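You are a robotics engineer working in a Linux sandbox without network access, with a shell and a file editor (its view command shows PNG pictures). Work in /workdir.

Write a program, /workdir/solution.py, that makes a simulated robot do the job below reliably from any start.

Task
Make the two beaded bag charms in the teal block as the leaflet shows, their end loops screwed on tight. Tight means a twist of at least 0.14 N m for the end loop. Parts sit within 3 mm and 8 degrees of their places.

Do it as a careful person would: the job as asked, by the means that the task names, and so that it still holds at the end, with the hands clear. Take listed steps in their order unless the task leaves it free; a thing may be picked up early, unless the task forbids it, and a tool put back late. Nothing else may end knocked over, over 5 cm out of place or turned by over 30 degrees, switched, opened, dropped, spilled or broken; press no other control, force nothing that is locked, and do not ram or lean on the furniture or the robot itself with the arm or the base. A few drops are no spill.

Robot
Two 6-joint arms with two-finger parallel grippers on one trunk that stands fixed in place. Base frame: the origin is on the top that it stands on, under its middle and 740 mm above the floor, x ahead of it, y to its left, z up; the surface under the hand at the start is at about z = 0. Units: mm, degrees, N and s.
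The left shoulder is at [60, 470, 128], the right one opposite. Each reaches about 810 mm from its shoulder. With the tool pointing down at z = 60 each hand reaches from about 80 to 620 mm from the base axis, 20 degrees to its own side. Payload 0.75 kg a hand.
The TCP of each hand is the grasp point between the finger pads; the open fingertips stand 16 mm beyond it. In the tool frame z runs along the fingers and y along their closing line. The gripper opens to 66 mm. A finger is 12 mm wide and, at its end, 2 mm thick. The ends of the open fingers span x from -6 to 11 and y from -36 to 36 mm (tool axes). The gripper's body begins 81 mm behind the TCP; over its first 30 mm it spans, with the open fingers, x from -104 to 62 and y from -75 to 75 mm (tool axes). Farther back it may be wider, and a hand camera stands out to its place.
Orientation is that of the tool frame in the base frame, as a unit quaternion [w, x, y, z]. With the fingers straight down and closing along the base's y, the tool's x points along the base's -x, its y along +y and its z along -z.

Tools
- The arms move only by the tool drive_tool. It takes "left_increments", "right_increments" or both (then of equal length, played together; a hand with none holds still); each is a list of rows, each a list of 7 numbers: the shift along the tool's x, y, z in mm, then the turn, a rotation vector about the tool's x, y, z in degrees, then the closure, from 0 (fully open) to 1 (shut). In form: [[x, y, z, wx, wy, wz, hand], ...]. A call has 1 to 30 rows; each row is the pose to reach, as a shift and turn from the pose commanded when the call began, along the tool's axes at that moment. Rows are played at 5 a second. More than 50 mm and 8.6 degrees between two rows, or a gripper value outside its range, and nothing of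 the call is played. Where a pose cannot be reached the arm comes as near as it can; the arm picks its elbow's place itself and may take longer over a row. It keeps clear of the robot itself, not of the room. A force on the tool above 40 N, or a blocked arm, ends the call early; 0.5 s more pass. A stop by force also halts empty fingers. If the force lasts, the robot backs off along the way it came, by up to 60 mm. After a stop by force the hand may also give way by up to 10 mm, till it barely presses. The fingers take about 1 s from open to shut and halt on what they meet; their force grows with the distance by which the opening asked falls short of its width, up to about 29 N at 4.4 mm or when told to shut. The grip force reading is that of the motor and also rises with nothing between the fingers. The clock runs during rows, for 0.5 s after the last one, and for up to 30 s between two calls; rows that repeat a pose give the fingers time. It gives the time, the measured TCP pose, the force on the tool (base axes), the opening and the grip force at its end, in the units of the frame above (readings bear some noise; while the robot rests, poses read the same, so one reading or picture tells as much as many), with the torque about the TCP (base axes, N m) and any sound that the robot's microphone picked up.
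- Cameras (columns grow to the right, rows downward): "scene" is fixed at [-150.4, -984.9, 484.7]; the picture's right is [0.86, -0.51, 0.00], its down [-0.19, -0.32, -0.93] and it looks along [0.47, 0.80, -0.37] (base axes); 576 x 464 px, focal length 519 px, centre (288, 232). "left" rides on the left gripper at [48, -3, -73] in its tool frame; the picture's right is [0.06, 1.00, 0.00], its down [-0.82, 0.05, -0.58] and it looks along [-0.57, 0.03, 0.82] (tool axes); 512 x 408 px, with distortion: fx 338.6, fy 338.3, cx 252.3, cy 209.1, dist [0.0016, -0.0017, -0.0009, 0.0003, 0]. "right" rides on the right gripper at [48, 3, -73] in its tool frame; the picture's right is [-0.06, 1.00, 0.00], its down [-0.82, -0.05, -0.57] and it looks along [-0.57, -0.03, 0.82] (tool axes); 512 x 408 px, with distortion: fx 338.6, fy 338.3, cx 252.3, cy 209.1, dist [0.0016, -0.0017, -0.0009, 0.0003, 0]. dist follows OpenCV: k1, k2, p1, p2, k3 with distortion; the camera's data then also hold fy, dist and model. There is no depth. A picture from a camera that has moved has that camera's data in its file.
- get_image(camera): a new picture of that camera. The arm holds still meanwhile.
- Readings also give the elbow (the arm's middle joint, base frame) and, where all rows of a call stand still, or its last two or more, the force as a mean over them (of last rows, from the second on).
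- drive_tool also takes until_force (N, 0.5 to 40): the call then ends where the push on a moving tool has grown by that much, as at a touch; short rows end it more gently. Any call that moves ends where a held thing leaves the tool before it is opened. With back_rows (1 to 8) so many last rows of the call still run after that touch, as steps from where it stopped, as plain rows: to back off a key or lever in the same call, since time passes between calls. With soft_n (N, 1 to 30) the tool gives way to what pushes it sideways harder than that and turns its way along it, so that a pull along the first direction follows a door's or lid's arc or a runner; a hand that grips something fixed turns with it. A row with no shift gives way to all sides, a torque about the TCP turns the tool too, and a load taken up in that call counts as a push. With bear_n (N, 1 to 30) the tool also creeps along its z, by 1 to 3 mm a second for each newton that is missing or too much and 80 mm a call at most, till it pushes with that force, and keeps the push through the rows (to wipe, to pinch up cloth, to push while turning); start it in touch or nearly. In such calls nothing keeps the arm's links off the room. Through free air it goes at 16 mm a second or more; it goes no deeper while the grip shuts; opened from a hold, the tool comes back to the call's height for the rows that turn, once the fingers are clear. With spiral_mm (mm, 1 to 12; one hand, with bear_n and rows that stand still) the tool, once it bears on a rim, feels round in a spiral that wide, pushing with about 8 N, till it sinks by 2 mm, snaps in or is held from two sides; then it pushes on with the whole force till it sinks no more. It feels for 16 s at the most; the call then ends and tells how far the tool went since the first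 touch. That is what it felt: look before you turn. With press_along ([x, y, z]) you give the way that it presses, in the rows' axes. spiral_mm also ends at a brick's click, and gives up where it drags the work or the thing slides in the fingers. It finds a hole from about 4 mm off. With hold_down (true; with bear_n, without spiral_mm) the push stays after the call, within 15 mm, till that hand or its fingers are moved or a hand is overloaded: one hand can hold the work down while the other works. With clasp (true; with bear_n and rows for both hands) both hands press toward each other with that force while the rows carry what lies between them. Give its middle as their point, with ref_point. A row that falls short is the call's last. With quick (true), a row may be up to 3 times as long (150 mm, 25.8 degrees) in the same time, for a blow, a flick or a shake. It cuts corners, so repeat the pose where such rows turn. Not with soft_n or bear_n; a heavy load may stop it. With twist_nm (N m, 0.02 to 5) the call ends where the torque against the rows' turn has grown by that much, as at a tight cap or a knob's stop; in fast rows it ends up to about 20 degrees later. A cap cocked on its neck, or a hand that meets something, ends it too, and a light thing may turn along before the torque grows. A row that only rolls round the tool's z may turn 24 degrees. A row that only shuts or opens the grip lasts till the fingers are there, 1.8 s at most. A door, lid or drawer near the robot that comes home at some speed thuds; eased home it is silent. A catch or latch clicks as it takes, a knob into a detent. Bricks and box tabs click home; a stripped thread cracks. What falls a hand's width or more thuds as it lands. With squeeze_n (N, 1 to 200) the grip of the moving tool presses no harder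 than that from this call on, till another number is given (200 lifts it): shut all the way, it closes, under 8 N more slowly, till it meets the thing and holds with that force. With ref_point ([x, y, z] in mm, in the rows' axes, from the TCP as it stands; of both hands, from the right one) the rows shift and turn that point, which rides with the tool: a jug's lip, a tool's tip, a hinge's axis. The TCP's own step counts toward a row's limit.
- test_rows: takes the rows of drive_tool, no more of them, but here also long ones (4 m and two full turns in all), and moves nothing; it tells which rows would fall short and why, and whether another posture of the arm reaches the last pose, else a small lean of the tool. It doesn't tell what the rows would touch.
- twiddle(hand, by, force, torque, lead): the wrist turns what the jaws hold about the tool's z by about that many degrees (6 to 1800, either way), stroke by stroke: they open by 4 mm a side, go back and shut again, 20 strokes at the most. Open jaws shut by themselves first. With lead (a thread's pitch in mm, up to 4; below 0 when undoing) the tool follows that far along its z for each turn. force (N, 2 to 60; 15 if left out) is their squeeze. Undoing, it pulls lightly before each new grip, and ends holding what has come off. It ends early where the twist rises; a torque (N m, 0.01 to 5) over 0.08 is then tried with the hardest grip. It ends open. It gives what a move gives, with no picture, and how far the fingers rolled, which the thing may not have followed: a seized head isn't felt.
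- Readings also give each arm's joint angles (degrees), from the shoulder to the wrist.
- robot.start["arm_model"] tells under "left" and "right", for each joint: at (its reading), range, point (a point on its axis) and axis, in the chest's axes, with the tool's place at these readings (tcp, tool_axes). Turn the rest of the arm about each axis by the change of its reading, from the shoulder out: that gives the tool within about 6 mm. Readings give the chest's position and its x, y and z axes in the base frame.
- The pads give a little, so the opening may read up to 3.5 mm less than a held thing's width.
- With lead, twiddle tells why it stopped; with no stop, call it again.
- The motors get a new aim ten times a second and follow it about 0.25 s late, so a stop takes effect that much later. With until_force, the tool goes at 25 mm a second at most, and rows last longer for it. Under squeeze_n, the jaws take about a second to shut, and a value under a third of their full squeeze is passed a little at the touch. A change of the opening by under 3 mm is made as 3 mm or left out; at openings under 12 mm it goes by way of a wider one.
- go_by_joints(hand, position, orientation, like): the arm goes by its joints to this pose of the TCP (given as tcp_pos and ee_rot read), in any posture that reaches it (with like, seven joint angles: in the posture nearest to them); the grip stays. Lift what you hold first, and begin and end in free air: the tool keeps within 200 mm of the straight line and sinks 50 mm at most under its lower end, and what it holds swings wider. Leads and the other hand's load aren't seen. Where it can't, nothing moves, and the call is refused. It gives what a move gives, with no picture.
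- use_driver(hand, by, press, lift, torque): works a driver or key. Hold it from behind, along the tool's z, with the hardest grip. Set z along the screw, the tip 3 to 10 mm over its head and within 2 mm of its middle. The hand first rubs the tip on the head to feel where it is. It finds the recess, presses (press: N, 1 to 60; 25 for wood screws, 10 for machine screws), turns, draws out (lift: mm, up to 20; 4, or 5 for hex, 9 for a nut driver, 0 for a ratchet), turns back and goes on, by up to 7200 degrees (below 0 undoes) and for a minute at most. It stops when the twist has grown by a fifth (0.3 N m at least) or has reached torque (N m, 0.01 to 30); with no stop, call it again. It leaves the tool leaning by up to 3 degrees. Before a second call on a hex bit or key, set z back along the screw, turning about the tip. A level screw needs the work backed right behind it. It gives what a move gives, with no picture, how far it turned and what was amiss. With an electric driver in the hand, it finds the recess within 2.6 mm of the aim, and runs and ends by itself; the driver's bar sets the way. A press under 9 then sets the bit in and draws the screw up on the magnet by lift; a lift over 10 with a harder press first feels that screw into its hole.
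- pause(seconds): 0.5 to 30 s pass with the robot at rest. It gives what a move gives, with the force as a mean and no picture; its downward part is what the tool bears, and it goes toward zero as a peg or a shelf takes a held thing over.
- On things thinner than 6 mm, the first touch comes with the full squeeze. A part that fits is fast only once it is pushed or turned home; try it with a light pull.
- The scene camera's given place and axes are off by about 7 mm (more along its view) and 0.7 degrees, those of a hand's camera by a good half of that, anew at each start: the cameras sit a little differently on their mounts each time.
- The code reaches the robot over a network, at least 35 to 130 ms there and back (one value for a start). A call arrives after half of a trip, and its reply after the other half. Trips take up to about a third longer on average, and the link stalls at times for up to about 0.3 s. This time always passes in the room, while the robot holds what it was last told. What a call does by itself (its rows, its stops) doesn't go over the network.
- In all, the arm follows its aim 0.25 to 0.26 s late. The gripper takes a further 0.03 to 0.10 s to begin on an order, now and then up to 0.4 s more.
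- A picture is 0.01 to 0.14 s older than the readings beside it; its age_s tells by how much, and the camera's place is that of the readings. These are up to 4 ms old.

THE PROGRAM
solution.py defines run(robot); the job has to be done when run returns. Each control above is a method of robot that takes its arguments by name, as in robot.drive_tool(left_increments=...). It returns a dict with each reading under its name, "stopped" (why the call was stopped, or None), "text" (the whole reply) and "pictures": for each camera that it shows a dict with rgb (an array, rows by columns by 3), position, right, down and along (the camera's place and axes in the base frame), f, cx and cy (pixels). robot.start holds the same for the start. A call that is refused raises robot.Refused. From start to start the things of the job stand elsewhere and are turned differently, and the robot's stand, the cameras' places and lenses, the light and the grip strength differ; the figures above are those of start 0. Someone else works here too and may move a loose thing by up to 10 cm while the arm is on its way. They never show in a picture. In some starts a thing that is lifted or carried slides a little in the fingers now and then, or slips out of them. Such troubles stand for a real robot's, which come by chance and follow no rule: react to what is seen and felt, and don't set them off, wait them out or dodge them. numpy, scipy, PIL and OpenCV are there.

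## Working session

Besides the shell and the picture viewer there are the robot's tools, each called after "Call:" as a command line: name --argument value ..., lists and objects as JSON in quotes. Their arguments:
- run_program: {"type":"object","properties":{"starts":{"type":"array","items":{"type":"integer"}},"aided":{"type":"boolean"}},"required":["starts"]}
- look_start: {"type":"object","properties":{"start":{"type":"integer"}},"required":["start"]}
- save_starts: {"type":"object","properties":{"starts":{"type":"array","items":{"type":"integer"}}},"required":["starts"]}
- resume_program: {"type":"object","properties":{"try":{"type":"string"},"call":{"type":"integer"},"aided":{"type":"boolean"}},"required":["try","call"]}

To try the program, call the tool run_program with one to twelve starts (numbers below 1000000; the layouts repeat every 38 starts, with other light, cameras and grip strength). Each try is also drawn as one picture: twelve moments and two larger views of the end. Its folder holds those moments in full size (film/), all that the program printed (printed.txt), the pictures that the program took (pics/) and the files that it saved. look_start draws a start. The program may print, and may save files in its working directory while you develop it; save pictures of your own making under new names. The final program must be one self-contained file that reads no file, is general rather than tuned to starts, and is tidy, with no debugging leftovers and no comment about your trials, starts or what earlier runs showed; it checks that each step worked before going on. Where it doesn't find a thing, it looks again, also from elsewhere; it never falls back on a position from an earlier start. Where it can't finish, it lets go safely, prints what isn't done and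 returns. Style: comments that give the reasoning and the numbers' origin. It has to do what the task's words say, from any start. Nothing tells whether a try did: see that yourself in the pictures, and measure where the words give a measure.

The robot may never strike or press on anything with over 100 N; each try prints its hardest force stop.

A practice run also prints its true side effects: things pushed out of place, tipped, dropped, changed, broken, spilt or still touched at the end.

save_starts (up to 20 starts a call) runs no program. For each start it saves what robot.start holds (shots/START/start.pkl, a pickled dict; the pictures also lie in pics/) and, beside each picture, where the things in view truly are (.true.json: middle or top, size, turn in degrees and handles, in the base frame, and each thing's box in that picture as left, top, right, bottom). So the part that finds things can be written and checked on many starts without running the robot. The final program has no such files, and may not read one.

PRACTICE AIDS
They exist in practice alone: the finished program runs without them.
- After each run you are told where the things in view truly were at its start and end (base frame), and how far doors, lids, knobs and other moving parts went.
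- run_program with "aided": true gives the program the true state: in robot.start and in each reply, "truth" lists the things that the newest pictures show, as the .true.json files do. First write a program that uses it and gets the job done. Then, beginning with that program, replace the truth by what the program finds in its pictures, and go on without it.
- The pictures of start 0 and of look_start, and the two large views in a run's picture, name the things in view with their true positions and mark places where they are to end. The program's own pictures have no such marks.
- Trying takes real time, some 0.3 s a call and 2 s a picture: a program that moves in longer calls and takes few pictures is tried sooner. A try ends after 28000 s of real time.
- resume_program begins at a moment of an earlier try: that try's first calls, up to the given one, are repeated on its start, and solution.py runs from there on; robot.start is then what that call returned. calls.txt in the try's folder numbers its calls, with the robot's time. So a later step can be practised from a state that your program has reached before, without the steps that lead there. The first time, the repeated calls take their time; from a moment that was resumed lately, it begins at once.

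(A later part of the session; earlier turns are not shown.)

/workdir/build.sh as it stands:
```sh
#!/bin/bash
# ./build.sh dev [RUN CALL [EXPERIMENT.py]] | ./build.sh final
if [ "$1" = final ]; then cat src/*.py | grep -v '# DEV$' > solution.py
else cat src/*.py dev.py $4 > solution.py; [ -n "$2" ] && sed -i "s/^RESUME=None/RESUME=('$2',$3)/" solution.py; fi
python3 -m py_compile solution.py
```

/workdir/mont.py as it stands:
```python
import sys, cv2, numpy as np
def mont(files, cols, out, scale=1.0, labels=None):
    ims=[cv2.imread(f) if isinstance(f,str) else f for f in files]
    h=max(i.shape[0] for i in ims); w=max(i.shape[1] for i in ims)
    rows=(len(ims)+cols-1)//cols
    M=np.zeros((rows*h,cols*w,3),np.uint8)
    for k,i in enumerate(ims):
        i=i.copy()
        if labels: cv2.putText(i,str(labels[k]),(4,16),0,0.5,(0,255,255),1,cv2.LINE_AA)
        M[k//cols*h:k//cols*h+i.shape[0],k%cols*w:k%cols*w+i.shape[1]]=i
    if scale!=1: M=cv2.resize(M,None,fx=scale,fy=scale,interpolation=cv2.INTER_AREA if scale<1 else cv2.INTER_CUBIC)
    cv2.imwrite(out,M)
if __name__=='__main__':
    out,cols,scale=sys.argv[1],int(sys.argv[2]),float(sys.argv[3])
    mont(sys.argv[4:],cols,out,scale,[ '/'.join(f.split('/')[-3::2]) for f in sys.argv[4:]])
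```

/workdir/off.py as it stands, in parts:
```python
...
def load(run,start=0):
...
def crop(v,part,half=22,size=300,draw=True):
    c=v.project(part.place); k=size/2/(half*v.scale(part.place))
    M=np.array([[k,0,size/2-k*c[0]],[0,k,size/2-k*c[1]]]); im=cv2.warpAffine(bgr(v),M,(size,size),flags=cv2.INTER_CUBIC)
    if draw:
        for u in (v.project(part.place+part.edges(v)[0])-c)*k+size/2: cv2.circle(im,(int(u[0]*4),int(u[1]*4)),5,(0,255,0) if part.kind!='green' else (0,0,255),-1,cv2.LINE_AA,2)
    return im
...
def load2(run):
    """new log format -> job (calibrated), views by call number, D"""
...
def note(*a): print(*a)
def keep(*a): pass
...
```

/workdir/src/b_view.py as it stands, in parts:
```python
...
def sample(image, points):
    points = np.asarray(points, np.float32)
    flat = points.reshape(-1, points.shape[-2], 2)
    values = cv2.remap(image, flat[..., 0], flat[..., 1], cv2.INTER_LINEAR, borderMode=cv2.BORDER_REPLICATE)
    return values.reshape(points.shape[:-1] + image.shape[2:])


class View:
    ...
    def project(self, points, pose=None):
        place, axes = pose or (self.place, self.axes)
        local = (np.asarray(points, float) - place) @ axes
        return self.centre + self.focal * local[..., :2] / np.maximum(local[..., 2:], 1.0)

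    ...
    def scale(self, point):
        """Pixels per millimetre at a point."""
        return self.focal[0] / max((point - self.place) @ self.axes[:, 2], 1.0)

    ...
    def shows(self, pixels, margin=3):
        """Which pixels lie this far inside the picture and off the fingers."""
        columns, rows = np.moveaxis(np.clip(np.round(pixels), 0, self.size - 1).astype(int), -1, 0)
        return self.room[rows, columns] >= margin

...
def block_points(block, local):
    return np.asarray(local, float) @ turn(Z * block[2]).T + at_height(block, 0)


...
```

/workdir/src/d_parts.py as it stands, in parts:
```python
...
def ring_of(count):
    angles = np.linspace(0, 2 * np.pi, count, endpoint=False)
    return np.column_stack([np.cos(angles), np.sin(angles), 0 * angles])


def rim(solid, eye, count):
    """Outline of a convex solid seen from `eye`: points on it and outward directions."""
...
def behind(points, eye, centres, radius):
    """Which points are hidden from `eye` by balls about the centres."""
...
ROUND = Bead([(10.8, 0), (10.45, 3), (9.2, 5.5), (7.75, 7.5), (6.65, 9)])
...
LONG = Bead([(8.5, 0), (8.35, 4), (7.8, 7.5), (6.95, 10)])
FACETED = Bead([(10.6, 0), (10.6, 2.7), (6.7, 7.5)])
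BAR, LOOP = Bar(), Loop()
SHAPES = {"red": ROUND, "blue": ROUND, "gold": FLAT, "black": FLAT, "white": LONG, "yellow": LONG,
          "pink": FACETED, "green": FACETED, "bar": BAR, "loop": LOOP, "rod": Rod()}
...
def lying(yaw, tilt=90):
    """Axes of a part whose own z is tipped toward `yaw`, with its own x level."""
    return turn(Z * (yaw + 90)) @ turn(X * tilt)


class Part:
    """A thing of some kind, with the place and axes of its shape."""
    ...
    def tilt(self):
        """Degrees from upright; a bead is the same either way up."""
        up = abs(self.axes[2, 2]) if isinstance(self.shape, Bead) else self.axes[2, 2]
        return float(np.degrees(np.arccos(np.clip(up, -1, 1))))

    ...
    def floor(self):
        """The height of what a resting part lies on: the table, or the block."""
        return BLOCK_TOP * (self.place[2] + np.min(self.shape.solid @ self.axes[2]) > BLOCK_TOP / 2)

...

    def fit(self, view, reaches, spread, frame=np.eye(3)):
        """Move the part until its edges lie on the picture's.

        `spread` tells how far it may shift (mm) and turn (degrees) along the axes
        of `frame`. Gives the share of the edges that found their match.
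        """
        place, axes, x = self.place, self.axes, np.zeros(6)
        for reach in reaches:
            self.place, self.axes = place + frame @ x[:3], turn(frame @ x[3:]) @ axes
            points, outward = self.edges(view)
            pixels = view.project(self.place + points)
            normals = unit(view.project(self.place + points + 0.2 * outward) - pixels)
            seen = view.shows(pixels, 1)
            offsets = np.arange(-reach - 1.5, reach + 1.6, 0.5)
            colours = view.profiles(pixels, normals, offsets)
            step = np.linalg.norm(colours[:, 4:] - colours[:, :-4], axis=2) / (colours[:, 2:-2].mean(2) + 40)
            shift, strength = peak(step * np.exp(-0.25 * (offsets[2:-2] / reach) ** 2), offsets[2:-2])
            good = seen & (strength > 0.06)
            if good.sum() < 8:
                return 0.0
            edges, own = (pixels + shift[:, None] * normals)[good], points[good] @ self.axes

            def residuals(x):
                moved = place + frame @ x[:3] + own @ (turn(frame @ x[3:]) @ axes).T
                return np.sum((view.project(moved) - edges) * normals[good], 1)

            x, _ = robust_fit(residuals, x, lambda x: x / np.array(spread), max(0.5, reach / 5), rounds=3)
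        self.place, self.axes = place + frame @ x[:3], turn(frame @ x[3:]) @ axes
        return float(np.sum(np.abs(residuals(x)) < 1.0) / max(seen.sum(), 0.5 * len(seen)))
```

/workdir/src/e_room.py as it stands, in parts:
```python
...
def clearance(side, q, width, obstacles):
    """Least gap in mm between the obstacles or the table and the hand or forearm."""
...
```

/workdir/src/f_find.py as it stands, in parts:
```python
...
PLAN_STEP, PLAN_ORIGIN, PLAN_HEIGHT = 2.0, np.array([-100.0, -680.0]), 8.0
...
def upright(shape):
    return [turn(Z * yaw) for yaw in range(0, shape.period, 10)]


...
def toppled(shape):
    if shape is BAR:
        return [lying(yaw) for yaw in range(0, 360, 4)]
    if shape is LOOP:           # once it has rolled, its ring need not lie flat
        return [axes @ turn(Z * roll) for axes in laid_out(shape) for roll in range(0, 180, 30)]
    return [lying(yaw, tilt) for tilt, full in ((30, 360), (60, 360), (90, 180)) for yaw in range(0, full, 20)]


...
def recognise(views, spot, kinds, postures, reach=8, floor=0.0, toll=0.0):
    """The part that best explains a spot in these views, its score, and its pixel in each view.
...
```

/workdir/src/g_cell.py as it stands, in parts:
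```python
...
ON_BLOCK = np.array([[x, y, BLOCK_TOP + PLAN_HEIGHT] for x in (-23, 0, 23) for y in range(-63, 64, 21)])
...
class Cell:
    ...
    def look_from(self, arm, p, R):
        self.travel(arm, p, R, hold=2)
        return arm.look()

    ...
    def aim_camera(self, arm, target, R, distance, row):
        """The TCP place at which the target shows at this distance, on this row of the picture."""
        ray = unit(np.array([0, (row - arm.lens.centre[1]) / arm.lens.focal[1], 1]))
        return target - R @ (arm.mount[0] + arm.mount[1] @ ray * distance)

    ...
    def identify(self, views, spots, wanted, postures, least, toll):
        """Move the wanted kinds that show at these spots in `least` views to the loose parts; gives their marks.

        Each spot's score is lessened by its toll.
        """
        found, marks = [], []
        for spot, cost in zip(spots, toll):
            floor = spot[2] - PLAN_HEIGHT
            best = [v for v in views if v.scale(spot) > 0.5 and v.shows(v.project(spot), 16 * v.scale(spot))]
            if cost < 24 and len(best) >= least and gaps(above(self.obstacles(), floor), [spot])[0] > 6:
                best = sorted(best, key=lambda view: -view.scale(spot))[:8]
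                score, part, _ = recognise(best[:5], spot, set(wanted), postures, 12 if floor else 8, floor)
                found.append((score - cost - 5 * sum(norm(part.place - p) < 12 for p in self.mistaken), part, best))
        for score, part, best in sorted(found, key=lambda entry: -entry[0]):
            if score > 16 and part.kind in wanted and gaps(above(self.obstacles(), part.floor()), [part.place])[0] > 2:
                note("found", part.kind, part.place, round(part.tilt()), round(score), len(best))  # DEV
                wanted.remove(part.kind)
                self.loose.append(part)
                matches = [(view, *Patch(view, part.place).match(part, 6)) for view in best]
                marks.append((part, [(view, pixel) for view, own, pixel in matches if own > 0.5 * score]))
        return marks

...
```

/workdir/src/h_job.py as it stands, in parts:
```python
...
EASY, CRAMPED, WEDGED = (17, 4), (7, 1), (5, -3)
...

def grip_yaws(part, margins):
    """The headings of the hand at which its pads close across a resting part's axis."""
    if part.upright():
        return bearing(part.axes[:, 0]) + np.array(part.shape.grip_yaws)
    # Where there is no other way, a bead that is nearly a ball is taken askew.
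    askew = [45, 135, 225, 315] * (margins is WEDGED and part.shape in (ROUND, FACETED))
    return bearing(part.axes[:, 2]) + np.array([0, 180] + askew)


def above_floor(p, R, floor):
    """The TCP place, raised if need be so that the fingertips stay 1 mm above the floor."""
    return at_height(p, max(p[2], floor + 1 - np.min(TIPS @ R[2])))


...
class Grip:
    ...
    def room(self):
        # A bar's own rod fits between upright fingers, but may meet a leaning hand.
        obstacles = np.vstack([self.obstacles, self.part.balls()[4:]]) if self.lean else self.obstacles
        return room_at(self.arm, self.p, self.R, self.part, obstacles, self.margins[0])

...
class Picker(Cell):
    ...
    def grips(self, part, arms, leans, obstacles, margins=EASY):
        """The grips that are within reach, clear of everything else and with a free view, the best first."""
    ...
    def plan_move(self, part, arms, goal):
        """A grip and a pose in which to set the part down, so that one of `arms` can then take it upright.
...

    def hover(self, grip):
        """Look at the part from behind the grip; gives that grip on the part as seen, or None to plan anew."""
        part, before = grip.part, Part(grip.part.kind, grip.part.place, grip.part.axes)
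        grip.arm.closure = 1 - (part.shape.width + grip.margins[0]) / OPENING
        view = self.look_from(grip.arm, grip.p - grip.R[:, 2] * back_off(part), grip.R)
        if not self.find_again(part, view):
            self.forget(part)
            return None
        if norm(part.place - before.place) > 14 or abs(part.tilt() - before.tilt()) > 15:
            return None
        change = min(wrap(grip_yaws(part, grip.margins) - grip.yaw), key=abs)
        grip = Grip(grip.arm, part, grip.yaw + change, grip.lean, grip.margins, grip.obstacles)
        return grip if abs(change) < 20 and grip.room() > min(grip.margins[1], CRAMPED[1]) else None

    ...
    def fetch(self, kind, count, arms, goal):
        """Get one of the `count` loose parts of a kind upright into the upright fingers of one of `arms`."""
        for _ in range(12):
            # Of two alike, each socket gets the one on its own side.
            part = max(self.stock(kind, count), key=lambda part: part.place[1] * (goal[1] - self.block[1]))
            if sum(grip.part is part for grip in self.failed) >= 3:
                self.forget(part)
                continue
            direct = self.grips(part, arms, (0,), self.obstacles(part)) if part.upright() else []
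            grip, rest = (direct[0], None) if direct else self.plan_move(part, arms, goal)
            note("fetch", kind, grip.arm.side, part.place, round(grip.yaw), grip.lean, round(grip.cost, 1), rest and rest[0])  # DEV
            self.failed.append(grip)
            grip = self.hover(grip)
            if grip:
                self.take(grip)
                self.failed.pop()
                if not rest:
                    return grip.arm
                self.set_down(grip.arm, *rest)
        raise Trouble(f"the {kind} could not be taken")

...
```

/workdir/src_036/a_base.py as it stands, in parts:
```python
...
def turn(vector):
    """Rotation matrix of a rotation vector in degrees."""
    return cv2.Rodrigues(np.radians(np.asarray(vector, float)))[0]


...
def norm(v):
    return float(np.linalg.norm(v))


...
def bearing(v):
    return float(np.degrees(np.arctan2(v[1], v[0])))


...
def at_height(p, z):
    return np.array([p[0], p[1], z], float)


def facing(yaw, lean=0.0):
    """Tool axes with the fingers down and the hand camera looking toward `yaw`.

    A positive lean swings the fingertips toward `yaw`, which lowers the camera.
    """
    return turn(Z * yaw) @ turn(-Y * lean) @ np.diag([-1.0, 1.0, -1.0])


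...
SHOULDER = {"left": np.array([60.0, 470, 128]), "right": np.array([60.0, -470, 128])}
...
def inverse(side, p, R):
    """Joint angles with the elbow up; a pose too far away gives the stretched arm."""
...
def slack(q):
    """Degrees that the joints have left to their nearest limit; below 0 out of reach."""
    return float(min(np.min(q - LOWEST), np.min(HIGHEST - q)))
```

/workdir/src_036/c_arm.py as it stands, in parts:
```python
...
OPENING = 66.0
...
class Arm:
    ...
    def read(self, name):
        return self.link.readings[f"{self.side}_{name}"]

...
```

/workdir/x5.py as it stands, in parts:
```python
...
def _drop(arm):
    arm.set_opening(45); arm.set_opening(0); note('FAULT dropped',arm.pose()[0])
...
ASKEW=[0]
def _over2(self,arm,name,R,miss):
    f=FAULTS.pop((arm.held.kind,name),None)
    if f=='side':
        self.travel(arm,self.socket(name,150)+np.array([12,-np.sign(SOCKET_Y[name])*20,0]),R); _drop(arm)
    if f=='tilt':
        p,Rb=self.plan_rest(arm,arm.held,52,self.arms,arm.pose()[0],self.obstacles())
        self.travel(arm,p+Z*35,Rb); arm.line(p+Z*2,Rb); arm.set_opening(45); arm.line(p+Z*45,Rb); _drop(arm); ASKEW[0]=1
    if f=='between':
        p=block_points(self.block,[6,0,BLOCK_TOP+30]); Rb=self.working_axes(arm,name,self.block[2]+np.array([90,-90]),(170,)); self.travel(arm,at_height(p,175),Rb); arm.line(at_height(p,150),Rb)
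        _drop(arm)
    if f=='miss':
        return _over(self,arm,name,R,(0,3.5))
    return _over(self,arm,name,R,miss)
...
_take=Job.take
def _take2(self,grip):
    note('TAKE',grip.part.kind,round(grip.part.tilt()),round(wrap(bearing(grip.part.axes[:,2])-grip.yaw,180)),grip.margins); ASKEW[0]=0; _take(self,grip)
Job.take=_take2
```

Call:
run_program --starts '[229,1,4,6]' --aided true

```text
start 229: the program ran to its end; ended at 1878 s after 1255 calls; force stops 0; side effects: none; picture: runs/040_start229/film.png
truly, at the start (base frame, mm): charm bar middle [387.0, 150.0, 49.0], turned -129.0 degrees; flat bead middle [292.0, -299.0, 5.0], turned 165.0 degrees; long bead middle [206.0, -79.0, 10.0], turned -110.0 degrees; flat bead middle [197.0, -366.0, 5.0], turned -56.0 degrees; faceted bead middle [181.0, 86.0, 8.0], turned -96.0 degrees; charm bar middle [341.0, -176.0, 49.0], turned -50.0 degrees; faceted bead middle [474.0, -291.0, 8.0], turned -103.0 degrees; flat bead middle [434.0, 320.0, 5.0], turned -95.0 degrees; round bead middle [379.0, 90.0, 9.0], turned 132.0 degrees; flat bead middle [433.0, -236.0, 5.0], turned -40.0 degrees; long bead middle [435.0, -23.0, 10.0], turned -101.0 degrees; end loop middle [244.0, 104.0, 8.0], turned 60.0 degrees; end loop middle [379.0, -293.0, 8.0], turned 149.0 degrees; leaflet middle [568.0, 35.0, 133.0], turned -92.0 degrees; round stone middle [320.0, 555.0, 8.0], turned -90.0 degrees; bead pattern card middle [578.0, -460.0, 133.0], turned -109.0 degrees
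truly, at the end (base frame, mm): charm bar middle [310.0, 2.0, 63.0], turned 178.0 degrees; round bead middle [310.0, 2.0, 43.0], turned -167.0 degrees; flat bead middle [310.0, -82.0, 80.0], turned -178.0 degrees; long bead middle [310.0, 2.0, 71.0], turned 168.0 degrees; flat bead middle [311.0, -82.0, 53.0], turned 63.0 degrees; faceted bead middle [310.0, 3.0, 97.0], turned 115.0 degrees; charm bar middle [310.0, -82.0, 63.0], turned -2.0 degrees; faceted bead middle [310.0, -81.0, 41.0], turned -112.0 degrees; flat bead middle [310.0, 2.0, 85.0], turned -139.0 degrees; round bead middle [310.0, -81.0, 67.0], turned -157.0 degrees; flat bead middle [310.0, 2.0, 56.0], turned 4.0 degrees; long bead middle [310.0, -81.0, 95.0], turned -113.0 degrees; end loop middle [309.0, 2.0, 121.0], turned -166.0 degrees; end loop middle [310.0, -81.0, 121.0], turned 81.0 degrees; oval stone middle [255.0, 560.0, 8.0], turned -65.0 degrees; round stone middle [320.0, 555.0, 8.0], turned -90.0 degrees
done 1255
troubles: ['106 199 TROUBLE the red slipped out', '199 343 TROUBLE the red bead did not go onto its rod', '287 441 TROUBLE the red bead did not go onto its rod', '375 533 TROUBLE the red bead did not go onto its rod', '457 623 TROUBLE the red bead did not go onto its rod', '551 724 TROUBLE the red is not in its place', '602 795 TROUBLE the green slipped out', '746 1010 TROUBLE the blue slipped out', '856 1178 TROUBLE the pink slipped out', '982 1386 TROUBLE the loop slipped out']

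start 1: the program ran to its end; ended at 700 s after 532 calls; force stops 0; side effects: ch bead00 is still touched; picture: runs/040_start1/film.png
truly, at the start (base frame, mm): charm bar middle [387.0, 151.0, 49.0], turned -129.0 degrees; round bead middle [56.0, 160.0, 9.0], turned 23.0 degrees; flat bead middle [292.0, -299.0, 5.0], turned 165.0 degrees; long bead middle [206.0, -79.0, 10.0], turned -110.0 degrees; faceted bead middle [181.0, 86.0, 8.0], turned -96.0 degrees; charm bar middle [341.0, -176.0, 49.0], turned -50.0 degrees; flat bead middle [434.0, 320.0, 5.0], turned -95.0 degrees; round bead middle [379.0, 90.0, 9.0], turned 132.0 degrees; flat bead middle [433.0, -236.0, 5.0], turned -40.0 degrees; long bead middle [435.0, -23.0, 10.0], turned -101.0 degrees; end loop middle [244.0, 104.0, 8.0], turned 60.0 degrees; end loop middle [379.0, -293.0, 8.0], turned 149.0 degrees; leaflet middle [568.0, 36.0, 133.0], turned -92.0 degrees; bead pattern card middle [578.0, -460.0, 133.0], turned -109.0 degrees
truly, at the end (base frame, mm): charm bar middle [310.0, 2.0, 63.0], turned -180.0 degrees; round bead middle [185.0, 0.0, 11.0], turned 134.0 degrees; flat bead middle [292.0, -299.0, 5.0], turned 165.0 degrees; long bead middle [206.0, -79.0, 10.0], turned -110.0 degrees; faceted bead middle [181.0, 86.0, 8.0], turned -96.0 degrees; charm bar middle [310.0, -82.0, 63.0], turned 0.0 degrees; faceted bead middle [474.0, -291.0, 8.0], turned -103.0 degrees; flat bead middle [434.0, 320.0, 5.0], turned -95.0 degrees; round bead middle [379.0, 90.0, 9.0], turned 132.0 degrees; flat bead middle [433.0, -236.0, 5.0], turned -40.0 degrees; long bead middle [435.0, -23.0, 10.0], turned -101.0 degrees; end loop middle [244.0, 104.0, 8.0],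 turned 60.0 degrees; leaflet middle [568.0, 36.0, 133.0], turned -92.0 degrees; bead pattern card middle [578.0, -460.0, 133.0], turned -109.0 degrees
FAILED GiveUp('the red is not in the fingers as it should be')
troubles: ['104 201 TROUBLE the red slipped out', '188 322 TROUBLE the red bead did not go onto its rod', '271 413 TROUBLE the red bead did not go onto its rod', '285 432 TROUBLE the red is not in the fingers as it should be', '363 510 TROUBLE the red bead did not go onto its rod', '437 592 TROUBLE the red bead did not go onto its rod', '518 681 TROUBLE the red bead did not go onto its rod', '532 700 TROUBLE the red is not in the fingers as it should be']

start 4: the program ran to its end; ended at 1437 s after 831 calls; force stops 0; side effects: none; picture: runs/040_start4/film.png
truly, at the start (base frame, mm): charm bar middle [278.0, 152.0, 49.0], turned -89.0 degrees; round bead middle [248.0, 218.0, 9.0], turned 140.0 degrees; long bead middle [176.0, 55.0, 10.0], turned -85.0 degrees; flat bead middle [368.0, -269.0, 5.0], turned 149.0 degrees; faceted bead middle [437.0, 12.0, 8.0], turned -59.0 degrees; charm bar middle [293.0, -223.0, 49.0], turned -80.0 degrees; faceted bead middle [368.0, -162.0, 8.0], turned 113.0 degrees; flat bead middle [345.0, 277.0, 5.0], turned -59.0 degrees; round bead middle [319.0, 193.0, 9.0], turned -48.0 degrees; flat bead middle [167.0, -218.0, 5.0], turned -57.0 degrees; end loop middle [181.0, 188.0, 8.0], turned 12.0 degrees; end loop middle [455.0, -131.0, 8.0], turned 46.0 degrees; leaflet middle [604.0, -9.0, 133.0], turned -93.0 degrees
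truly, at the end (base frame, mm): charm bar middle [310.0, 2.0, 63.0], turned -90.0 degrees; round bead middle [310.0, 3.0, 43.0], turned -111.0 degrees; flat bead middle [310.0, 2.0, 57.0], turned -112.0 degrees; long bead middle [310.0, 2.0, 71.0], turned -157.0 degrees; flat bead middle [311.0, -82.0, 53.0], turned -178.0 degrees; faceted bead middle [310.0, 2.0, 98.0], turned -84.0 degrees; charm bar middle [310.0, -82.0, 63.0], turned 0.0 degrees; faceted bead middle [310.0, -82.0, 42.0], turned -54.0 degrees; flat bead middle [310.0, 3.0, 86.0], turned -82.0 degrees; round bead middle [310.0, -82.0, 67.0], turned 52.0 degrees; flat bead middle [311.0, -82.0, 80.0], turned -57.0 degrees; long bead middle [310.0, -82.0, 95.0], turned 71.0 degrees; end loop middle [319.0, -17.0, 40.0], turned 23.0 degrees; end loop middle [455.0, -131.0, 8.0], turned 46.0 degrees; leaflet middle [604.0, -9.0, 133.0], turned -93.0 degrees
FAILED GiveUp('the loop was not found')
troubles: ['105 193 TROUBLE the red slipped out', '218 360 TROUBLE the red is not in its place', '275 456 TROUBLE the green slipped out', '372 568 TROUBLE the green is not in its place', '519 784 TROUBLE the blue slipped out', '643 972 TROUBLE the pink slipped out', '755 1142 TROUBLE the loop slipped out']

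start 6: the program ran to its end; ended at 1263 s after 793 calls; force stops 0; side effects: ch bead00 is still touched; picture: runs/040_start6/film.png
truly, at the start (base frame, mm): charm bar middle [195.0, 28.0, 49.0], turned -117.0 degrees; round bead middle [112.0, 121.0, 9.0], turned 72.0 degrees; flat bead middle [288.0, -385.0, 5.0], turned -93.0 degrees; long bead middle [293.0, 101.0, 10.0], turned 28.0 degrees; flat bead middle [262.0, -270.0, 5.0], turned -149.0 degrees; faceted bead middle [179.0, 278.0, 8.0], turned -68.0 degrees; charm bar middle [331.0, -213.0, 49.0], turned -72.0 degrees; faceted bead middle [187.0, -241.0, 8.0], turned -163.0 degrees; flat bead middle [117.0, 55.0, 5.0], turned -42.0 degrees; round bead middle [222.0, 216.0, 9.0], turned 133.0 degrees; flat bead middle [125.0, -313.0, 5.0], turned 0.0 degrees; long bead middle [184.0, -399.0, 10.0], turned -123.0 degrees; end loop middle [141.0, -65.0, 8.0], turned 152.0 degrees; end loop middle [293.0, -339.0, 8.0], turned -3.0 degrees; leaflet middle [512.0, -32.0, 133.0], turned -76.0 degrees; bead pattern card middle [475.0, -376.0, 133.0], turned -91.0 degrees
truly, at the end (base frame, mm): charm bar middle [260.0, -48.0, 63.0], turned -180.0 degrees; round bead middle [210.0, 75.0, 11.0], turned 90.0 degrees; flat bead middle [288.0, -385.0, 5.0], turned -93.0 degrees; flat bead middle [262.0, -270.0, 5.0], turned -149.0 degrees; faceted bead middle [179.0, 278.0, 8.0], turned -68.0 degrees; charm bar middle [260.0, -132.0, 63.0], turned 0.0 degrees; faceted bead middle [187.0, -241.0, 8.0], turned -163.0 degrees; flat bead middle [117.0, 55.0, 5.0], turned -42.0 degrees; round bead middle [222.0, 216.0, 9.0], turned 133.0 degrees; flat bead middle [125.0, -313.0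, 5.0], turned 0.0 degrees; long bead middle [184.0, -399.0, 10.0], turned -123.0 degrees; end loop middle [141.0, -65.0, 8.0], turned 152.0 degrees; end loop middle [293.0, -339.0, 8.0], turned -3.0 degrees; leaflet middle [512.0, -32.0, 133.0], turned -76.0 degrees
FAILED GiveUp('the red is not in the fingers as it should be')
troubles: ['54 133 TROUBLE the bar slipped out', '88 181 TROUBLE the bar slipped out', '157 443 TROUBLE there is no way to move the bar', '289 706 TROUBLE the red slipped out', '373 799 TROUBLE the red bead did not go onto its rod', '458 889 TROUBLE the red bead did not go onto its rod', '546 982 TROUBLE the red bead did not go onto its rod', '626 1068 TROUBLE the red bead did not go onto its rod', '703 1156 TROUBLE the red bead did not go onto its rod', '779 1242 TROUBLE the red bead did not go onto its rod', '793 1263 TROUBLE the red is not in the fingers as it should be']
```

```bash
cd /workdir && awk '$1>=100 && $1<=300' runs/040_start1/notes.txt | grep -v " rod \| over \| held \| down \| entry " | cut -c1-130 | head -70
```

```text
100 192 FAULT dropped [ 57.5 150.1  64.7]
104 201 TROUBLE the red slipped out
108 205 placed red [-1.   1.4  0. ] -61 [] 1.21
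110 208 placed red [-0.2  3.   0. ] -59 [] 1.2
122 251 found red [ 63.3 146.9   9. ] 0 42 2
122 251 fetch red left [ 63.3 146.9   9. ] 225 0 5.5 None
124 257 again red [ 62.4 149.4   9. ] [-0.9  2.5 -0. ] 0 47 0.64 0.11
124 257 TAKE red 0 62 (17, 4)
128 262 gripped 20.8 28.1
129 262 taken red [ 2.6  0.2 10.5] [-0.1  0.2 -0.1] [ 0.1  0.7 -0. ] 0
188 322 TROUBLE the red bead did not go onto its rod
196 335 fetch red left [189.6   0.5   9. ] 300 0 4.8 None
198 339 again red [191.   -3.1   9. ] [ 1.4 -3.6 -0. ] 0 50 0.69 0.07
198 339 TAKE red 0 -73 (17, 4)
202 344 gripped 19.6 28.5
203 344 taken red [ 2.4  0.2 10.2] [-0.2  0.2 -0.1] [ 0.1 -0.1  8.1] 0
271 413 TROUBLE the red bead did not go onto its rod
279 423 fetch red left [189.7   0.5   9. ] 292 0 4.9 None
281 427 again red [190.   -0.3   9. ] [ 0.3 -0.8 -0. ] 0 43 0.66 0.05
281 427 TAKE red 0 -38 (17, 4)
285 432 gripped 17.6 28.1
285 432 TROUBLE the red is not in the fingers as it should be
287 435 fetch red left [190.   -0.3   9. ] 260 0 4.5 None
289 438 again red [190.5   1.4   9. ] [0.5 1.8 0. ] 0 45 0.63 0.09
289 438 TAKE red 0 -31 (17, 4)
293 442 gripped 20.6 27.8
294 442 taken red [ 2.8  0.5 11.7] [-0.5  0.5 -0. ] [ 0.2  0.1 -0.8] 0
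```

```bash
cd /workdir && cat k.py | head -30; python3 k.py 040_start1 hover,taken red 20 200
```

```text
from off import *
run,tag=sys.argv[1:3]; kinds=sys.argv[3].split(',') if len(sys.argv)>3 and sys.argv[3]!='all' else None
half=float(sys.argv[4]) if len(sys.argv)>4 else 20; size=int(sys.argv[5]) if len(sys.argv)>5 else 300
ims=[];L=[]
for r in run.split(','):
  job,V,D=load2(r)
  for t,c,kind,p,A in D['kept']:
    if t in tag.split(',') and (not kinds or kind in kinds):
        part=Part(kind,p,A); v=V[c]
        if kind=='rod':
            cc=v.project(p+Z*86); k=size/2/(half*v.scale(p+Z*86)); M=np.array([[k,0,size/2-k*cc[0]],[0,k,size/2-k*cc[1]]]); im=cv2.warpAffine(bgr(v),M,(size,size),flags=cv2.INTER_CUBIC)
            for u in (v.project(part.place+part.edges(v)[0])-cc)*k+size/2: cv2.circle(im,(int(u[0]*4),int(u[1]*4)),5,(0,255,0),-1,cv2.LINE_AA,2)
        else: im=crop(v,part,half,size)
        ims.append(im); L.append(f'{c} {t} {kind}')
mont(ims,max(1,1500//size),'tmp/k.png',labels=L); print(len(ims))
14
```

View /workdir/tmp/k.png

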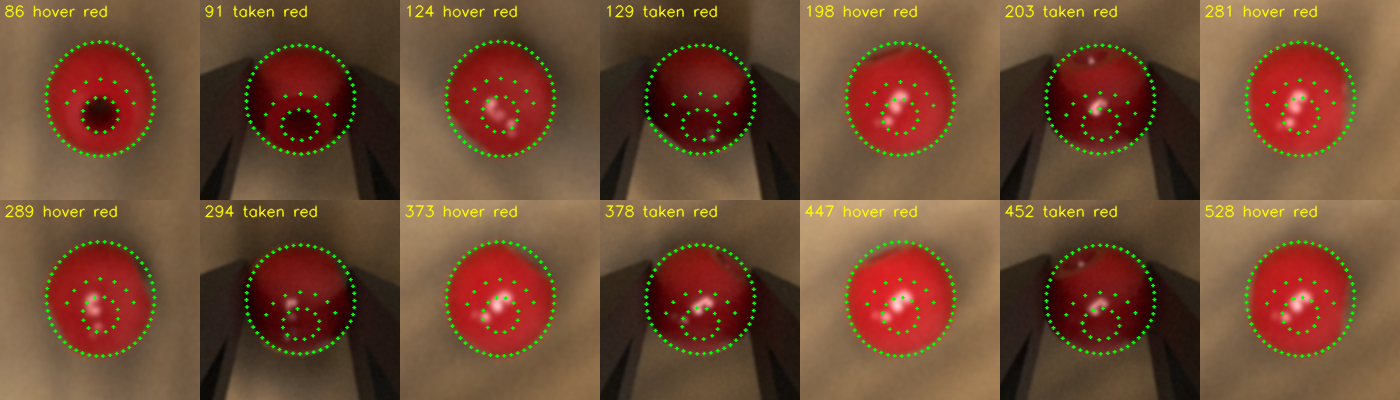

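```bash
cd /workdir && cat > z18.py <<'E'
from off import *
import off
rows=[]
def hole(part,view):
    face=part.place+part.axes[:,2]*np.sign((view.place-part.place)@part.axes[:,2])*part.shape.height/2
    inner,outer=[sample(view.rgb,view.project(face+ring_of(16)@part.axes.T*r)) for r in (1.6,5.0)]
    return np.median(inner,0),np.median(outer,0)
for run in sorted(glob.glob('runs/03[0-3]*')+glob.glob('runs/040*')+glob.glob('runs/02[678]*')):
    try: job,V,D=load2(run[5:])
    except Exception as e: print(run,e); continue
    for t,c,kind,p,A in D['kept']:
        if t=='hover' and isinstance(SHAPES[kind],Bead):
            a=Part(kind,p,A); v=V[c]; fl=a.floor()
            su,pu,_=recognise([v],p,[kind],upright,6,fl); st,pt,_=recognise([v],p,[kind],toppled,6,fl)
            mu=pu.fit(v,(5,3,2),(3,3,.1,.1,.1,8))
            tr=None
            for th in (v.truth or []):
                if 'bead' in th['name'] and norm(np.array(th['middle'][:2])-p[:2])<8: tr=th['middle'][2]-fl
            i,o=hole(pu,v)
            rows.append((run[5:],c,kind,a.tilt(),tr,su,st,pt.tilt(),mu,i,o,crop(v,pu,16,150,draw=False)))
pickle.dump(rows,open('tmp/hov.pkl','wb')); print(len(rows))
E
python3 - <<'E'
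import pickle
D=pickle.load(open('/workdir/runs/040_start1/log.pkl','rb')); print(D['views'][30]['truth'][:2])
E
time python3 z18.py
```

```text
[{'name': 'charm bar', 'centre': [310.0, 2.0, 63.0], 'size': [20.0, 20.0, 99.0], 'yaw': -180.0, 'tilt': 0, 'foot_top_z': [14.0, 113.0]}, {'name': 'round bead', 'centre': [57.0, 149.0, 10.0], 'size': [22.0, 22.0, 18.0], 'yaw': 100.0, 'tilt': 71, 'foot_top_z': [-6.0, 27.0]}]Traceback (most recent call last):
  File "/workdir/z18.py", line 18, in <module>
    if 'bead' in th['name'] and norm(np.array(th['middle'][:2])-p[:2])<8: tr=th['middle'][2]-fl
                                              ~~^^^^^^^^^^
KeyError: 'middle'

real	0m2.013s
user	0m2.077s
sys	0m0.383s
```

```bash
cd /workdir && sed -i "s/th\['middle'\]\[:2\]/th['centre'][:2]/; s/tr=th\['middle'\]\[2\]-fl/tr=min(th['tilt'],180-th['tilt'])/" z18.py && time python3 z18.py && cat > z19.py <<'E'
from off import *
R=pickle.load(open('tmp/hov.pkl','rb'))
for kind in ('red','blue','pink','green','white','yellow','gold','black'):
    U=[r for r in R if r[2]==kind and r[4] is not None and r[4]<8]; L=[r for r in R if r[2]==kind and r[4] is not None and r[4]>=8]
    f=lambda r:[r[5],r[5]-r[6],r[8],np.log((r[9].mean()+10)/(r[10].mean()+10)),norm(np.log((r[9]+10)/(r[10]+10)))]
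    print(kind,len(U),len(L)); print(np.percentile([f(r) for r in U],[0,10,50,90,100],axis=0).T.round(2).tolist())
    for r in L: print('   ',r[0],r[1],'est',round(r[3]),'true',r[4],'top',round(r[7]),np.round(f(r),2))
E
python3 z19.py
```

```text
470
red 45 21
[[54.24, 57.18, 62.95, 68.36, 69.95], [9.32, 12.31, 16.34, 23.39, 26.02], [0.9, 0.92, 0.97, 0.99, 1.0], [-1.69, -1.31, -1.0, -0.87, -0.85], [1.35, 1.44, 1.75, 2.43, 3.36]]
    040_start1 124 est 0 true 71 top 30 [39.45 -3.98  0.64  0.15  0.44]
    040_start1 198 est 0 true 84 top 90 [39.9  -3.12  0.72  0.04  0.07]
    040_start1 281 est 0 true 84 top 90 [34.1  -6.69  0.66  0.05  0.14]
    040_start1 289 est 0 true 84 top 90 [37.63 -4.24  0.61  0.09  0.25]
    040_start1 373 est 0 true 84 top 90 [39.21 -4.2   0.69  0.    0.05]
    040_start1 447 est 0 true 84 top 90 [39.24 -5.    0.7   0.01  0.04]
    040_start1 528 est 0 true 84 top 90 [36.5  -5.77  0.63 -0.    0.06]
    040_start229 130 est 0 true 58 top 90 [39.1  -5.    0.75  0.12  0.32]
    040_start229 209 est 0 true 58 top 60 [38.73 -9.48  0.78  0.07  0.24]
    040_start229 297 est 0 true 58 top 30 [43.75 -3.59  0.79  0.03  0.07]
    040_start229 385 est 0 true 58 top 90 [44.15 -0.34  0.73  0.02  0.07]
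    040_start229 467 est 0 true 84 top 90 [32.56 -9.4   0.61  0.    0.07]
    040_start4 129 est 34 true 71 top 90 [40.82 -2.74  0.76 -0.    0.04]
    040_start4 145 est 0 true 84 top 30 [40.18 -8.26  0.78 -0.01  0.14]
    040_start6 301 est 0 true 71 top 30 [38.29 -4.69  0.66 -0.05  0.17]
    040_start6 383 est 0 true 71 top 90 [42.88  2.04  0.57  0.32  0.94]
    040_start6 468 est 0 true 84 top 60 [40.67 -1.61  0.73  0.03  0.07]
    040_start6 556 est 0 true 84 top 90 [39.56 -3.55  0.75  0.11  0.35]
    040_start6 636 est 0 true 90 top 90 [36.74 -4.95  0.61  0.03  0.09]
    040_start6 713 est 0 true 84 top 90 [42.82 -0.08  0.72  0.05  0.16]
    040_start6 789 est 0 true 84 top 90 [36.94 -4.52  0.67  0.21  0.65]
blue 52 0
[[51.57, 59.76, 64.01, 68.38, 73.69], [9.73, 12.59, 18.17, 23.75, 26.54], [0.88, 0.93, 0.96, 1.0, 1.0], [-1.45, -1.28, -1.09, -0.87, -0.83], [1.39, 1.46, 1.84, 2.23, 2.54]]
pink 49 1
[[-11.1, 49.88, 58.31, 64.69, 68.14], [-15.9, 11.74, 15.83, 22.77, 24.59], [0.27, 0.75, 0.88, 0.96, 1.0], [-2.01, -1.3, -0.93, -0.8, 0.44], [0.38, 1.49, 1.69, 2.32, 3.45]]
    028_start3 424 est 51 true 50 top 30 [ 26.82 -13.91   0.39  -0.5    0.89]
green 33 4
[[51.43, 57.82, 61.51, 64.41, 66.28], [8.06, 10.12, 16.11, 22.3, 25.5], [0.82, 0.9, 0.94, 0.97, 0.99], [-1.45, -1.27, -0.99, -0.88, -0.85], [1.4, 1.45, 1.66, 2.36, 2.55]]
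    040_start4 287 est 26 true 50 top 60 [ 33.22 -11.9    0.61  -0.17   0.29]
    040_start4 289 est 25 true 50 top 30 [ 29.64 -15.46   0.63   0.3    0.73]
    040_start4 305 est 0 true 50 top 90 [32.86 -1.54  0.58 -0.    0.21]
    040_start4 388 est 52 true 50 top 30 [ 20.   -27.2    0.39  -0.44   0.78]
white 33 0
[[29.54, 51.46, 59.39, 62.43, 63.16], [8.99, 13.16, 18.39, 20.6, 27.14], [0.85, 0.9, 0.97, 0.99, 1.0], [-1.33, -1.18, -0.95, -0.76, -0.69], [1.2, 1.33, 1.67, 2.05, 2.32]]
yellow 33 0
[[48.41, 52.49, 60.34, 61.92, 62.75], [14.09, 17.55, 22.72, 28.87, 34.13], [0.9, 0.91, 0.96, 1.0, 1.0], [-1.43, -1.27, -0.97, -0.85, -0.79], [1.4, 1.49, 1.96, 2.69, 3.13]]
gold 84 0
[[-23.75, 28.86, 63.7, 65.89, 66.64], [-14.04, -4.94, 5.82, 8.88, 10.51], [0.25, 0.48, 0.87, 0.99, 1.0], [-1.8, -1.54, -1.02, -0.75, 0.05], [0.07, 1.26, 1.77, 2.7, 3.27]]
black 68 0
[[35.35, 51.32, 56.9, 61.88, 64.1], [-4.04, -1.36, 3.04, 10.91, 16.11], [0.82, 0.87, 0.91, 0.97, 1.0], [-1.9, -1.06, -0.16, 0.22, 0.33], [0.04, 0.23, 0.48, 1.89, 3.33]]
real	1m12.366s
user	1m15.787s
sys	0m3.712s
```

```bash
cd /workdir && python3 - <<'E'
p='src/d_parts.py'; s=open(p).read()
old='''    def fit(self, view, reaches, spread, frame=np.eye(3)):'''
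new='''    def shows_hole(self, view):
        """Whether a bead's hole shows on its top. In all but the flat ones it is under half as bright as its rim."""
        top = self.place + Z * self.shape.height / 2
        hole, face = (np.median(sample(view.rgb, view.project(top + ring_of(16) * radius)).mean(1)) + 10
                      for radius in (1.6, 5))
        return hole < 0.7 * face

    def fit(self, view, reaches, spread, frame=np.eye(3)):'''
assert old in s; s=s.replace(old,new); open(p,'w').write(s)
p='src/f_find.py'; s=open(p).read()
old='''    return [lying(yaw, tilt) for tilt, full in ((30, 360), (60, 360), (90, 180)) for yaw in range(0, full, 20)]
'''
new='''    return [lying(yaw, tilt) for tilt in (30, 48, 62, 76, 90) for yaw in range(0, 360 if tilt < 90 else 180, 15)]
'''
assert old in s; s=s.replace(old,new); open(p,'w').write(s)
p='src/h_job.py'; s=open(p).read()
old='''    def hover(self, grip):'''
new='''    def study_bead(self, part):
        """See from up to four sides how a bead lies: its outline tells little, and its hole shows from some only."""
        arms = sorted(self.arms, key=lambda arm: norm(part.place - SHOULDER[arm.side]))
        views, obstacles = [], self.obstacles(part)
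        for side in range(0, 360, 90):
            for arm, distance, swerve in itertools.product(arms, (150, 190, 240), (0, 30, -30)):
                R = facing(side + swerve, 20)
                p = self.aim_camera(arm, part.place, R, distance, 125)
                q = inverse(arm.side, p, R)
                if slack(q) > 3 and clearance(arm.side, q, OPENING, obstacles) > 20:
                    arm.closure = 0.0
                    views.append(self.look_from(arm, p, R))
                    break
        if views:
            score, seen, _ = recognise(views, part.place, [part.kind], any_way, 8, part.floor())
            note("STUDY", part.kind, len(views), round(score), round(seen.tilt()), round(bearing(seen.axes[:, 2])), seen.place - part.place)  # DEV
            [keep("study", view, seen) for view in views]  # DEV
            part.place, part.axes = seen.place, seen.axes

    def hover(self, grip):'''
assert old in s; s=s.replace(old,new)
old='''        if norm(part.place - before.place) > 14 or abs(part.tilt() - before.tilt()) > 15:
'''
new='''        if part.upright() and part.shape in (ROUND, FACETED, LONG) and grip.lean == 0 and not part.shows_hole(view):
            part.axes = lying(0)                    # which way it lies is found out next
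        if norm(part.place - before.place) > 14 or abs(part.tilt() - before.tilt()) > 15:
'''
assert old in s; s=s.replace(old,new)
old='''            direct = self.grips(part, arms, (0,), self.obstacles(part)) if part.upright() else []
'''
new='''            if isinstance(part.shape, Bead) and not part.upright():
                self.study_bead(part)
            direct = self.grips(part, arms, (0,), self.obstacles(part)) if part.upright() else []
'''
assert old in s; s=s.replace(old,new); open(p,'w').write(s)
E
cat > z20.py <<'E'
from off import *
bad=0;n=0
for run in sorted(glob.glob('runs/03[0-3]*')+glob.glob('runs/040*')):
    job,V,D=load2(run[5:])
    for t,c,kind,p,A in D['kept']:
        a=Part(kind,p,A)
        if t=='hover' and a.shape in (ROUND,FACETED,LONG) and a.upright():
            tr=[min(th['tilt'],180-th['tilt']) for th in (V[c].truth or []) if 'bead' in th['name'] and norm(np.array(th['centre'][:2])-p[:2])<8]
            n+=1
            if tr and (tr[0]<8)!=a.shows_hole(V[c]): print(run,c,kind,tr,a.shows_hole(V[c]))
print(n)
job,V,D=load2('040_start4'); ims=[]
P=Part('loop',[319,-17,36],np.eye(3))
for c in sorted(V):
    if c>755 and V[c].shows(V[c].project(P.place),20): ims.append(crop(V[c],P,45,300,draw=False))
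print([t for t in V[max(V)].truth if 'loop' in t['name']]); mont(ims[:10],5,'tmp/k.png')
E
python3 z20.py; grep -n "def facing" -A6 src/a_base.py
```

```text
224
[{'name': 'end loop', 'centre': [319.0, -17.0, 40.0], 'size': [19.0, 16.0, 32.0], 'yaw': 23.0, 'tilt': 0, 'foot_top_z': [24.0, 56.0]}, {'name': 'end loop', 'centre': [455.0, -131.0, 8.0], 'size': [19.0, 16.0, 32.0], 'yaw': 46.0, 'tilt': 90, 'foot_top_z': [0.0, 16.0]}]
68:def facing(yaw, lean=0.0):
69-    """Tool axes with the fingers down and the hand camera looking toward `yaw`.
70-
71-    A positive lean swings the fingertips toward `yaw`, which lowers the camera.
72-    """
73-    return turn(Z * yaw) @ turn(-Y * lean) @ np.diag([-1.0, 1.0, -1.0])
74-
```

View /workdir/tmp/k.png

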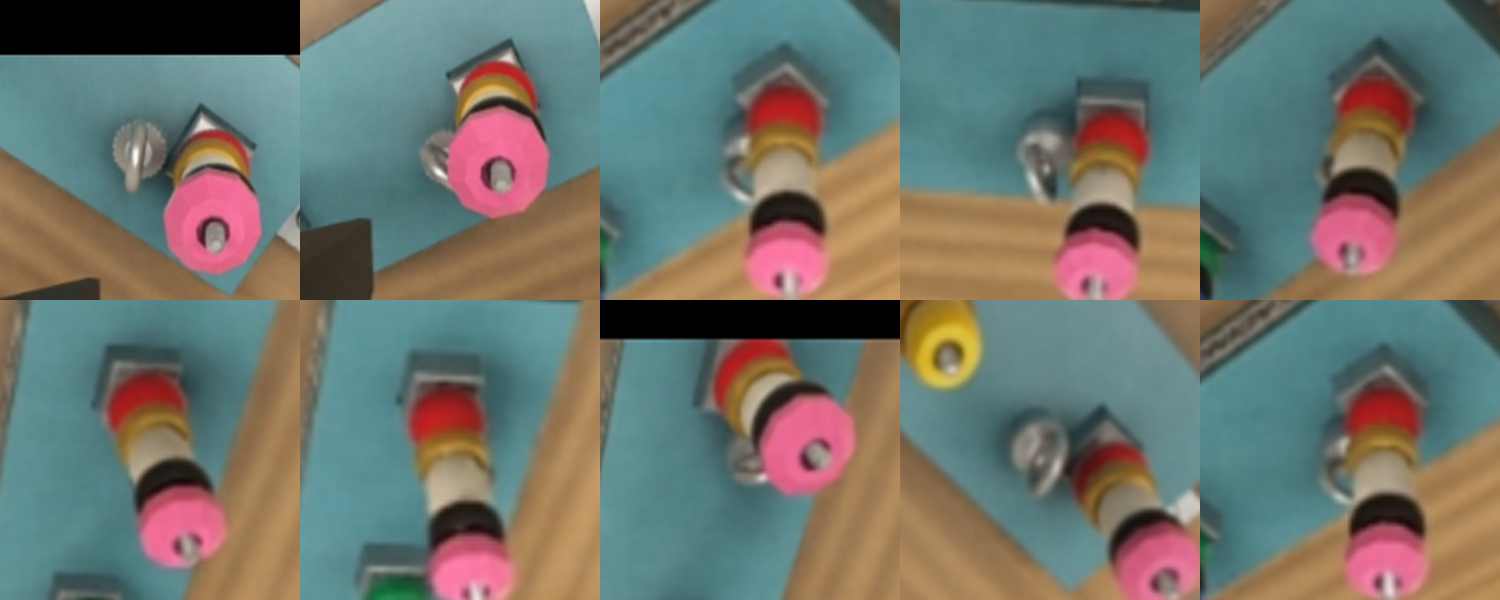

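```bash
cd /workdir && python3 - <<'E'
p='src/g_cell.py'; s=open(p).read()
old='''        found, marks = [], []
        for spot, cost in zip(spots, toll):
            floor = spot[2] - PLAN_HEIGHT
            best = [v for v in views if v.scale(spot) > 0.5 and v.shows(v.project(spot), 16 * v.scale(spot))]
'''
new='''        found, marks = [], []
        charms = np.reshape([part.place for stack in self.stacks.values() for part in stack[1:]], (-1, 3))
        for spot, cost in zip(spots, toll):
            floor = spot[2] - PLAN_HEIGHT
            best = [v for v in views if v.scale(spot) > 0.5 and v.shows(v.project(spot), 16 * v.scale(spot))
                    and not behind(spot[None], v.place, charms, 17)[0]]
'''
assert old in s; s=s.replace(old,new); open(p,'w').write(s)
E
cat > z21.py <<'E'
from off import *
job,V,D=load2('040_start4'); S=D['end']
job.fixed=S['fixed']; job.loose=[Part(*p) for p in S['loose']]; job.stacks={n:[Part(*p) for p in s] for n,s in S['stacks'].items()}
W=[V[c] for c in sorted(V) if c>762]; print([v.call for v in W])
spots=block_points(job.block,ON_BLOCK)
for n in (4,12):
    w=['loop']; t=time.time(); job.identify(W[:n],spots,w,any_way,2,np.zeros(len(spots))); print(n,w,time.time()-t)
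    if not w: break
part=job.loose[-1]; print(part.place,part.tilt(),bearing(part.axes[:,0]))
try: g,rest=job.plan_move(part,job.arms,at_height(job.block,24)); print(g.lean,g.margins,g.yaw)
except Trouble as e: print(e)
E
python3 z21.py
```

```text
[763, 765, 767, 769, 771, 773, 775, 777, 780, 782, 784, 786, 788, 791, 794, 796, 798, 800, 802, 804, 806, 809, 811, 813, 815, 818, 820, 822, 824, 827, 829, 831]
4 ['loop'] 28.015568017959595
found loop [320.84 -19.76  30.  ] 0 33 2
12 [] 43.531533002853394
[320.84 -19.76  30.  ] 0.0 20.0
there is no way to move the loop
```

```bash
cd /workdir && python3 - <<'E'
p='src/h_job.py'; s=open(p).read()
old=s[s.index('def grip_yaws(part, margins):'):s.index('def above_floor(')]
new='''def grip_yaws(part, margins):
    """The headings of the hand at which its pads close across a resting part's axis.

    Where there is no other way, a loop is taken from any side, and a bead that is nearly a ball askew.
    """
    if part.upright():
        shape = ROUND if margins is WEDGED and part.shape is LOOP else part.shape
        return bearing(part.axes[:, 0]) + np.array(shape.grip_yaws)
    askew = [45, 135, 225, 315] * (margins is WEDGED and part.shape in (ROUND, FACETED))
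    return bearing(part.axes[:, 2]) + np.array([0, 180] + askew)


'''
s=s.replace(old,new); open(p,'w').write(s)
E
cat > z21.py <<'E'
from off import *
import off
off.note=lambda *a:None
job,V,D=load2('040_start4'); S=D['end']
job.fixed=S['fixed']; job.loose=[Part(*p) for p in S['loose']]; job.stacks={n:[Part(*p) for p in s] for n,s in S['stacks'].items()}
for xy in ([319,-17],[320.8,-19.8],[310,-22],[333,2],[310,26],[290,-10],[310,-40]):
  part=Part('loop',[*xy,30],turn(Z*23)); job.loose.append(part)
  try: g,rest=job.plan_move(part,job.arms,at_height(job.block,24)); print(xy,g.lean,g.margins,g.yaw,g.room()); job.loose.remove(part)
  except Trouble as e: print(xy,e)
E
python3 z21.py
```

```text
[319, -17] 15 (5, -3) 113.0 -1.1493162697236592
[320.8, -19.8] 15 (5, -3) 113.0 -0.22971521878690737
[310, -22] -15 (5, -3) 83.0 -0.6232238712958811
[333, 2] 15 (17, 4) 180.5 4.137603693639127
[310, 26] 30 (5, -3) 278.0 7.073850140836242
[290, -10] 45 (17, 4) 0.5 4.937183160942833
[310, -40] 45 (7, 1) 0.5 1.902074287379559
```

```bash
cd /workdir && python3 - <<'E'
s=open('x5.py').read()
import re
s=re.sub(r"FAULTS=\{.*\}\n","FAULTS={('red','left'):'tilt',('green','right'):'tilt',('blue','right'):'tilt',('pink','left'):'tilt',('white','left'):'tilt',('yellow','right'):'tilt',('loop','left'):'side'}\n",s)
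s=s.replace("_drop(arm); ASKEW[0]=1","_drop(arm); ASKEW[0]=arm.held.kind in('blue','pink')")
s=s.replace("_take(self,grip)\n","_take(self,grip)\n    tr=[t for t in RAW['last'][1] or [] if 'bead' in t['name'] and norm(np.array(t['centre'])-grip.part.place)<12]; note('TRUE',[(t['tilt'],t['yaw']) for t in tr])\n")
open('x5.py','w').write(s)
E
./build.sh dev "" "" x5.py
```

```text
(no output)
```

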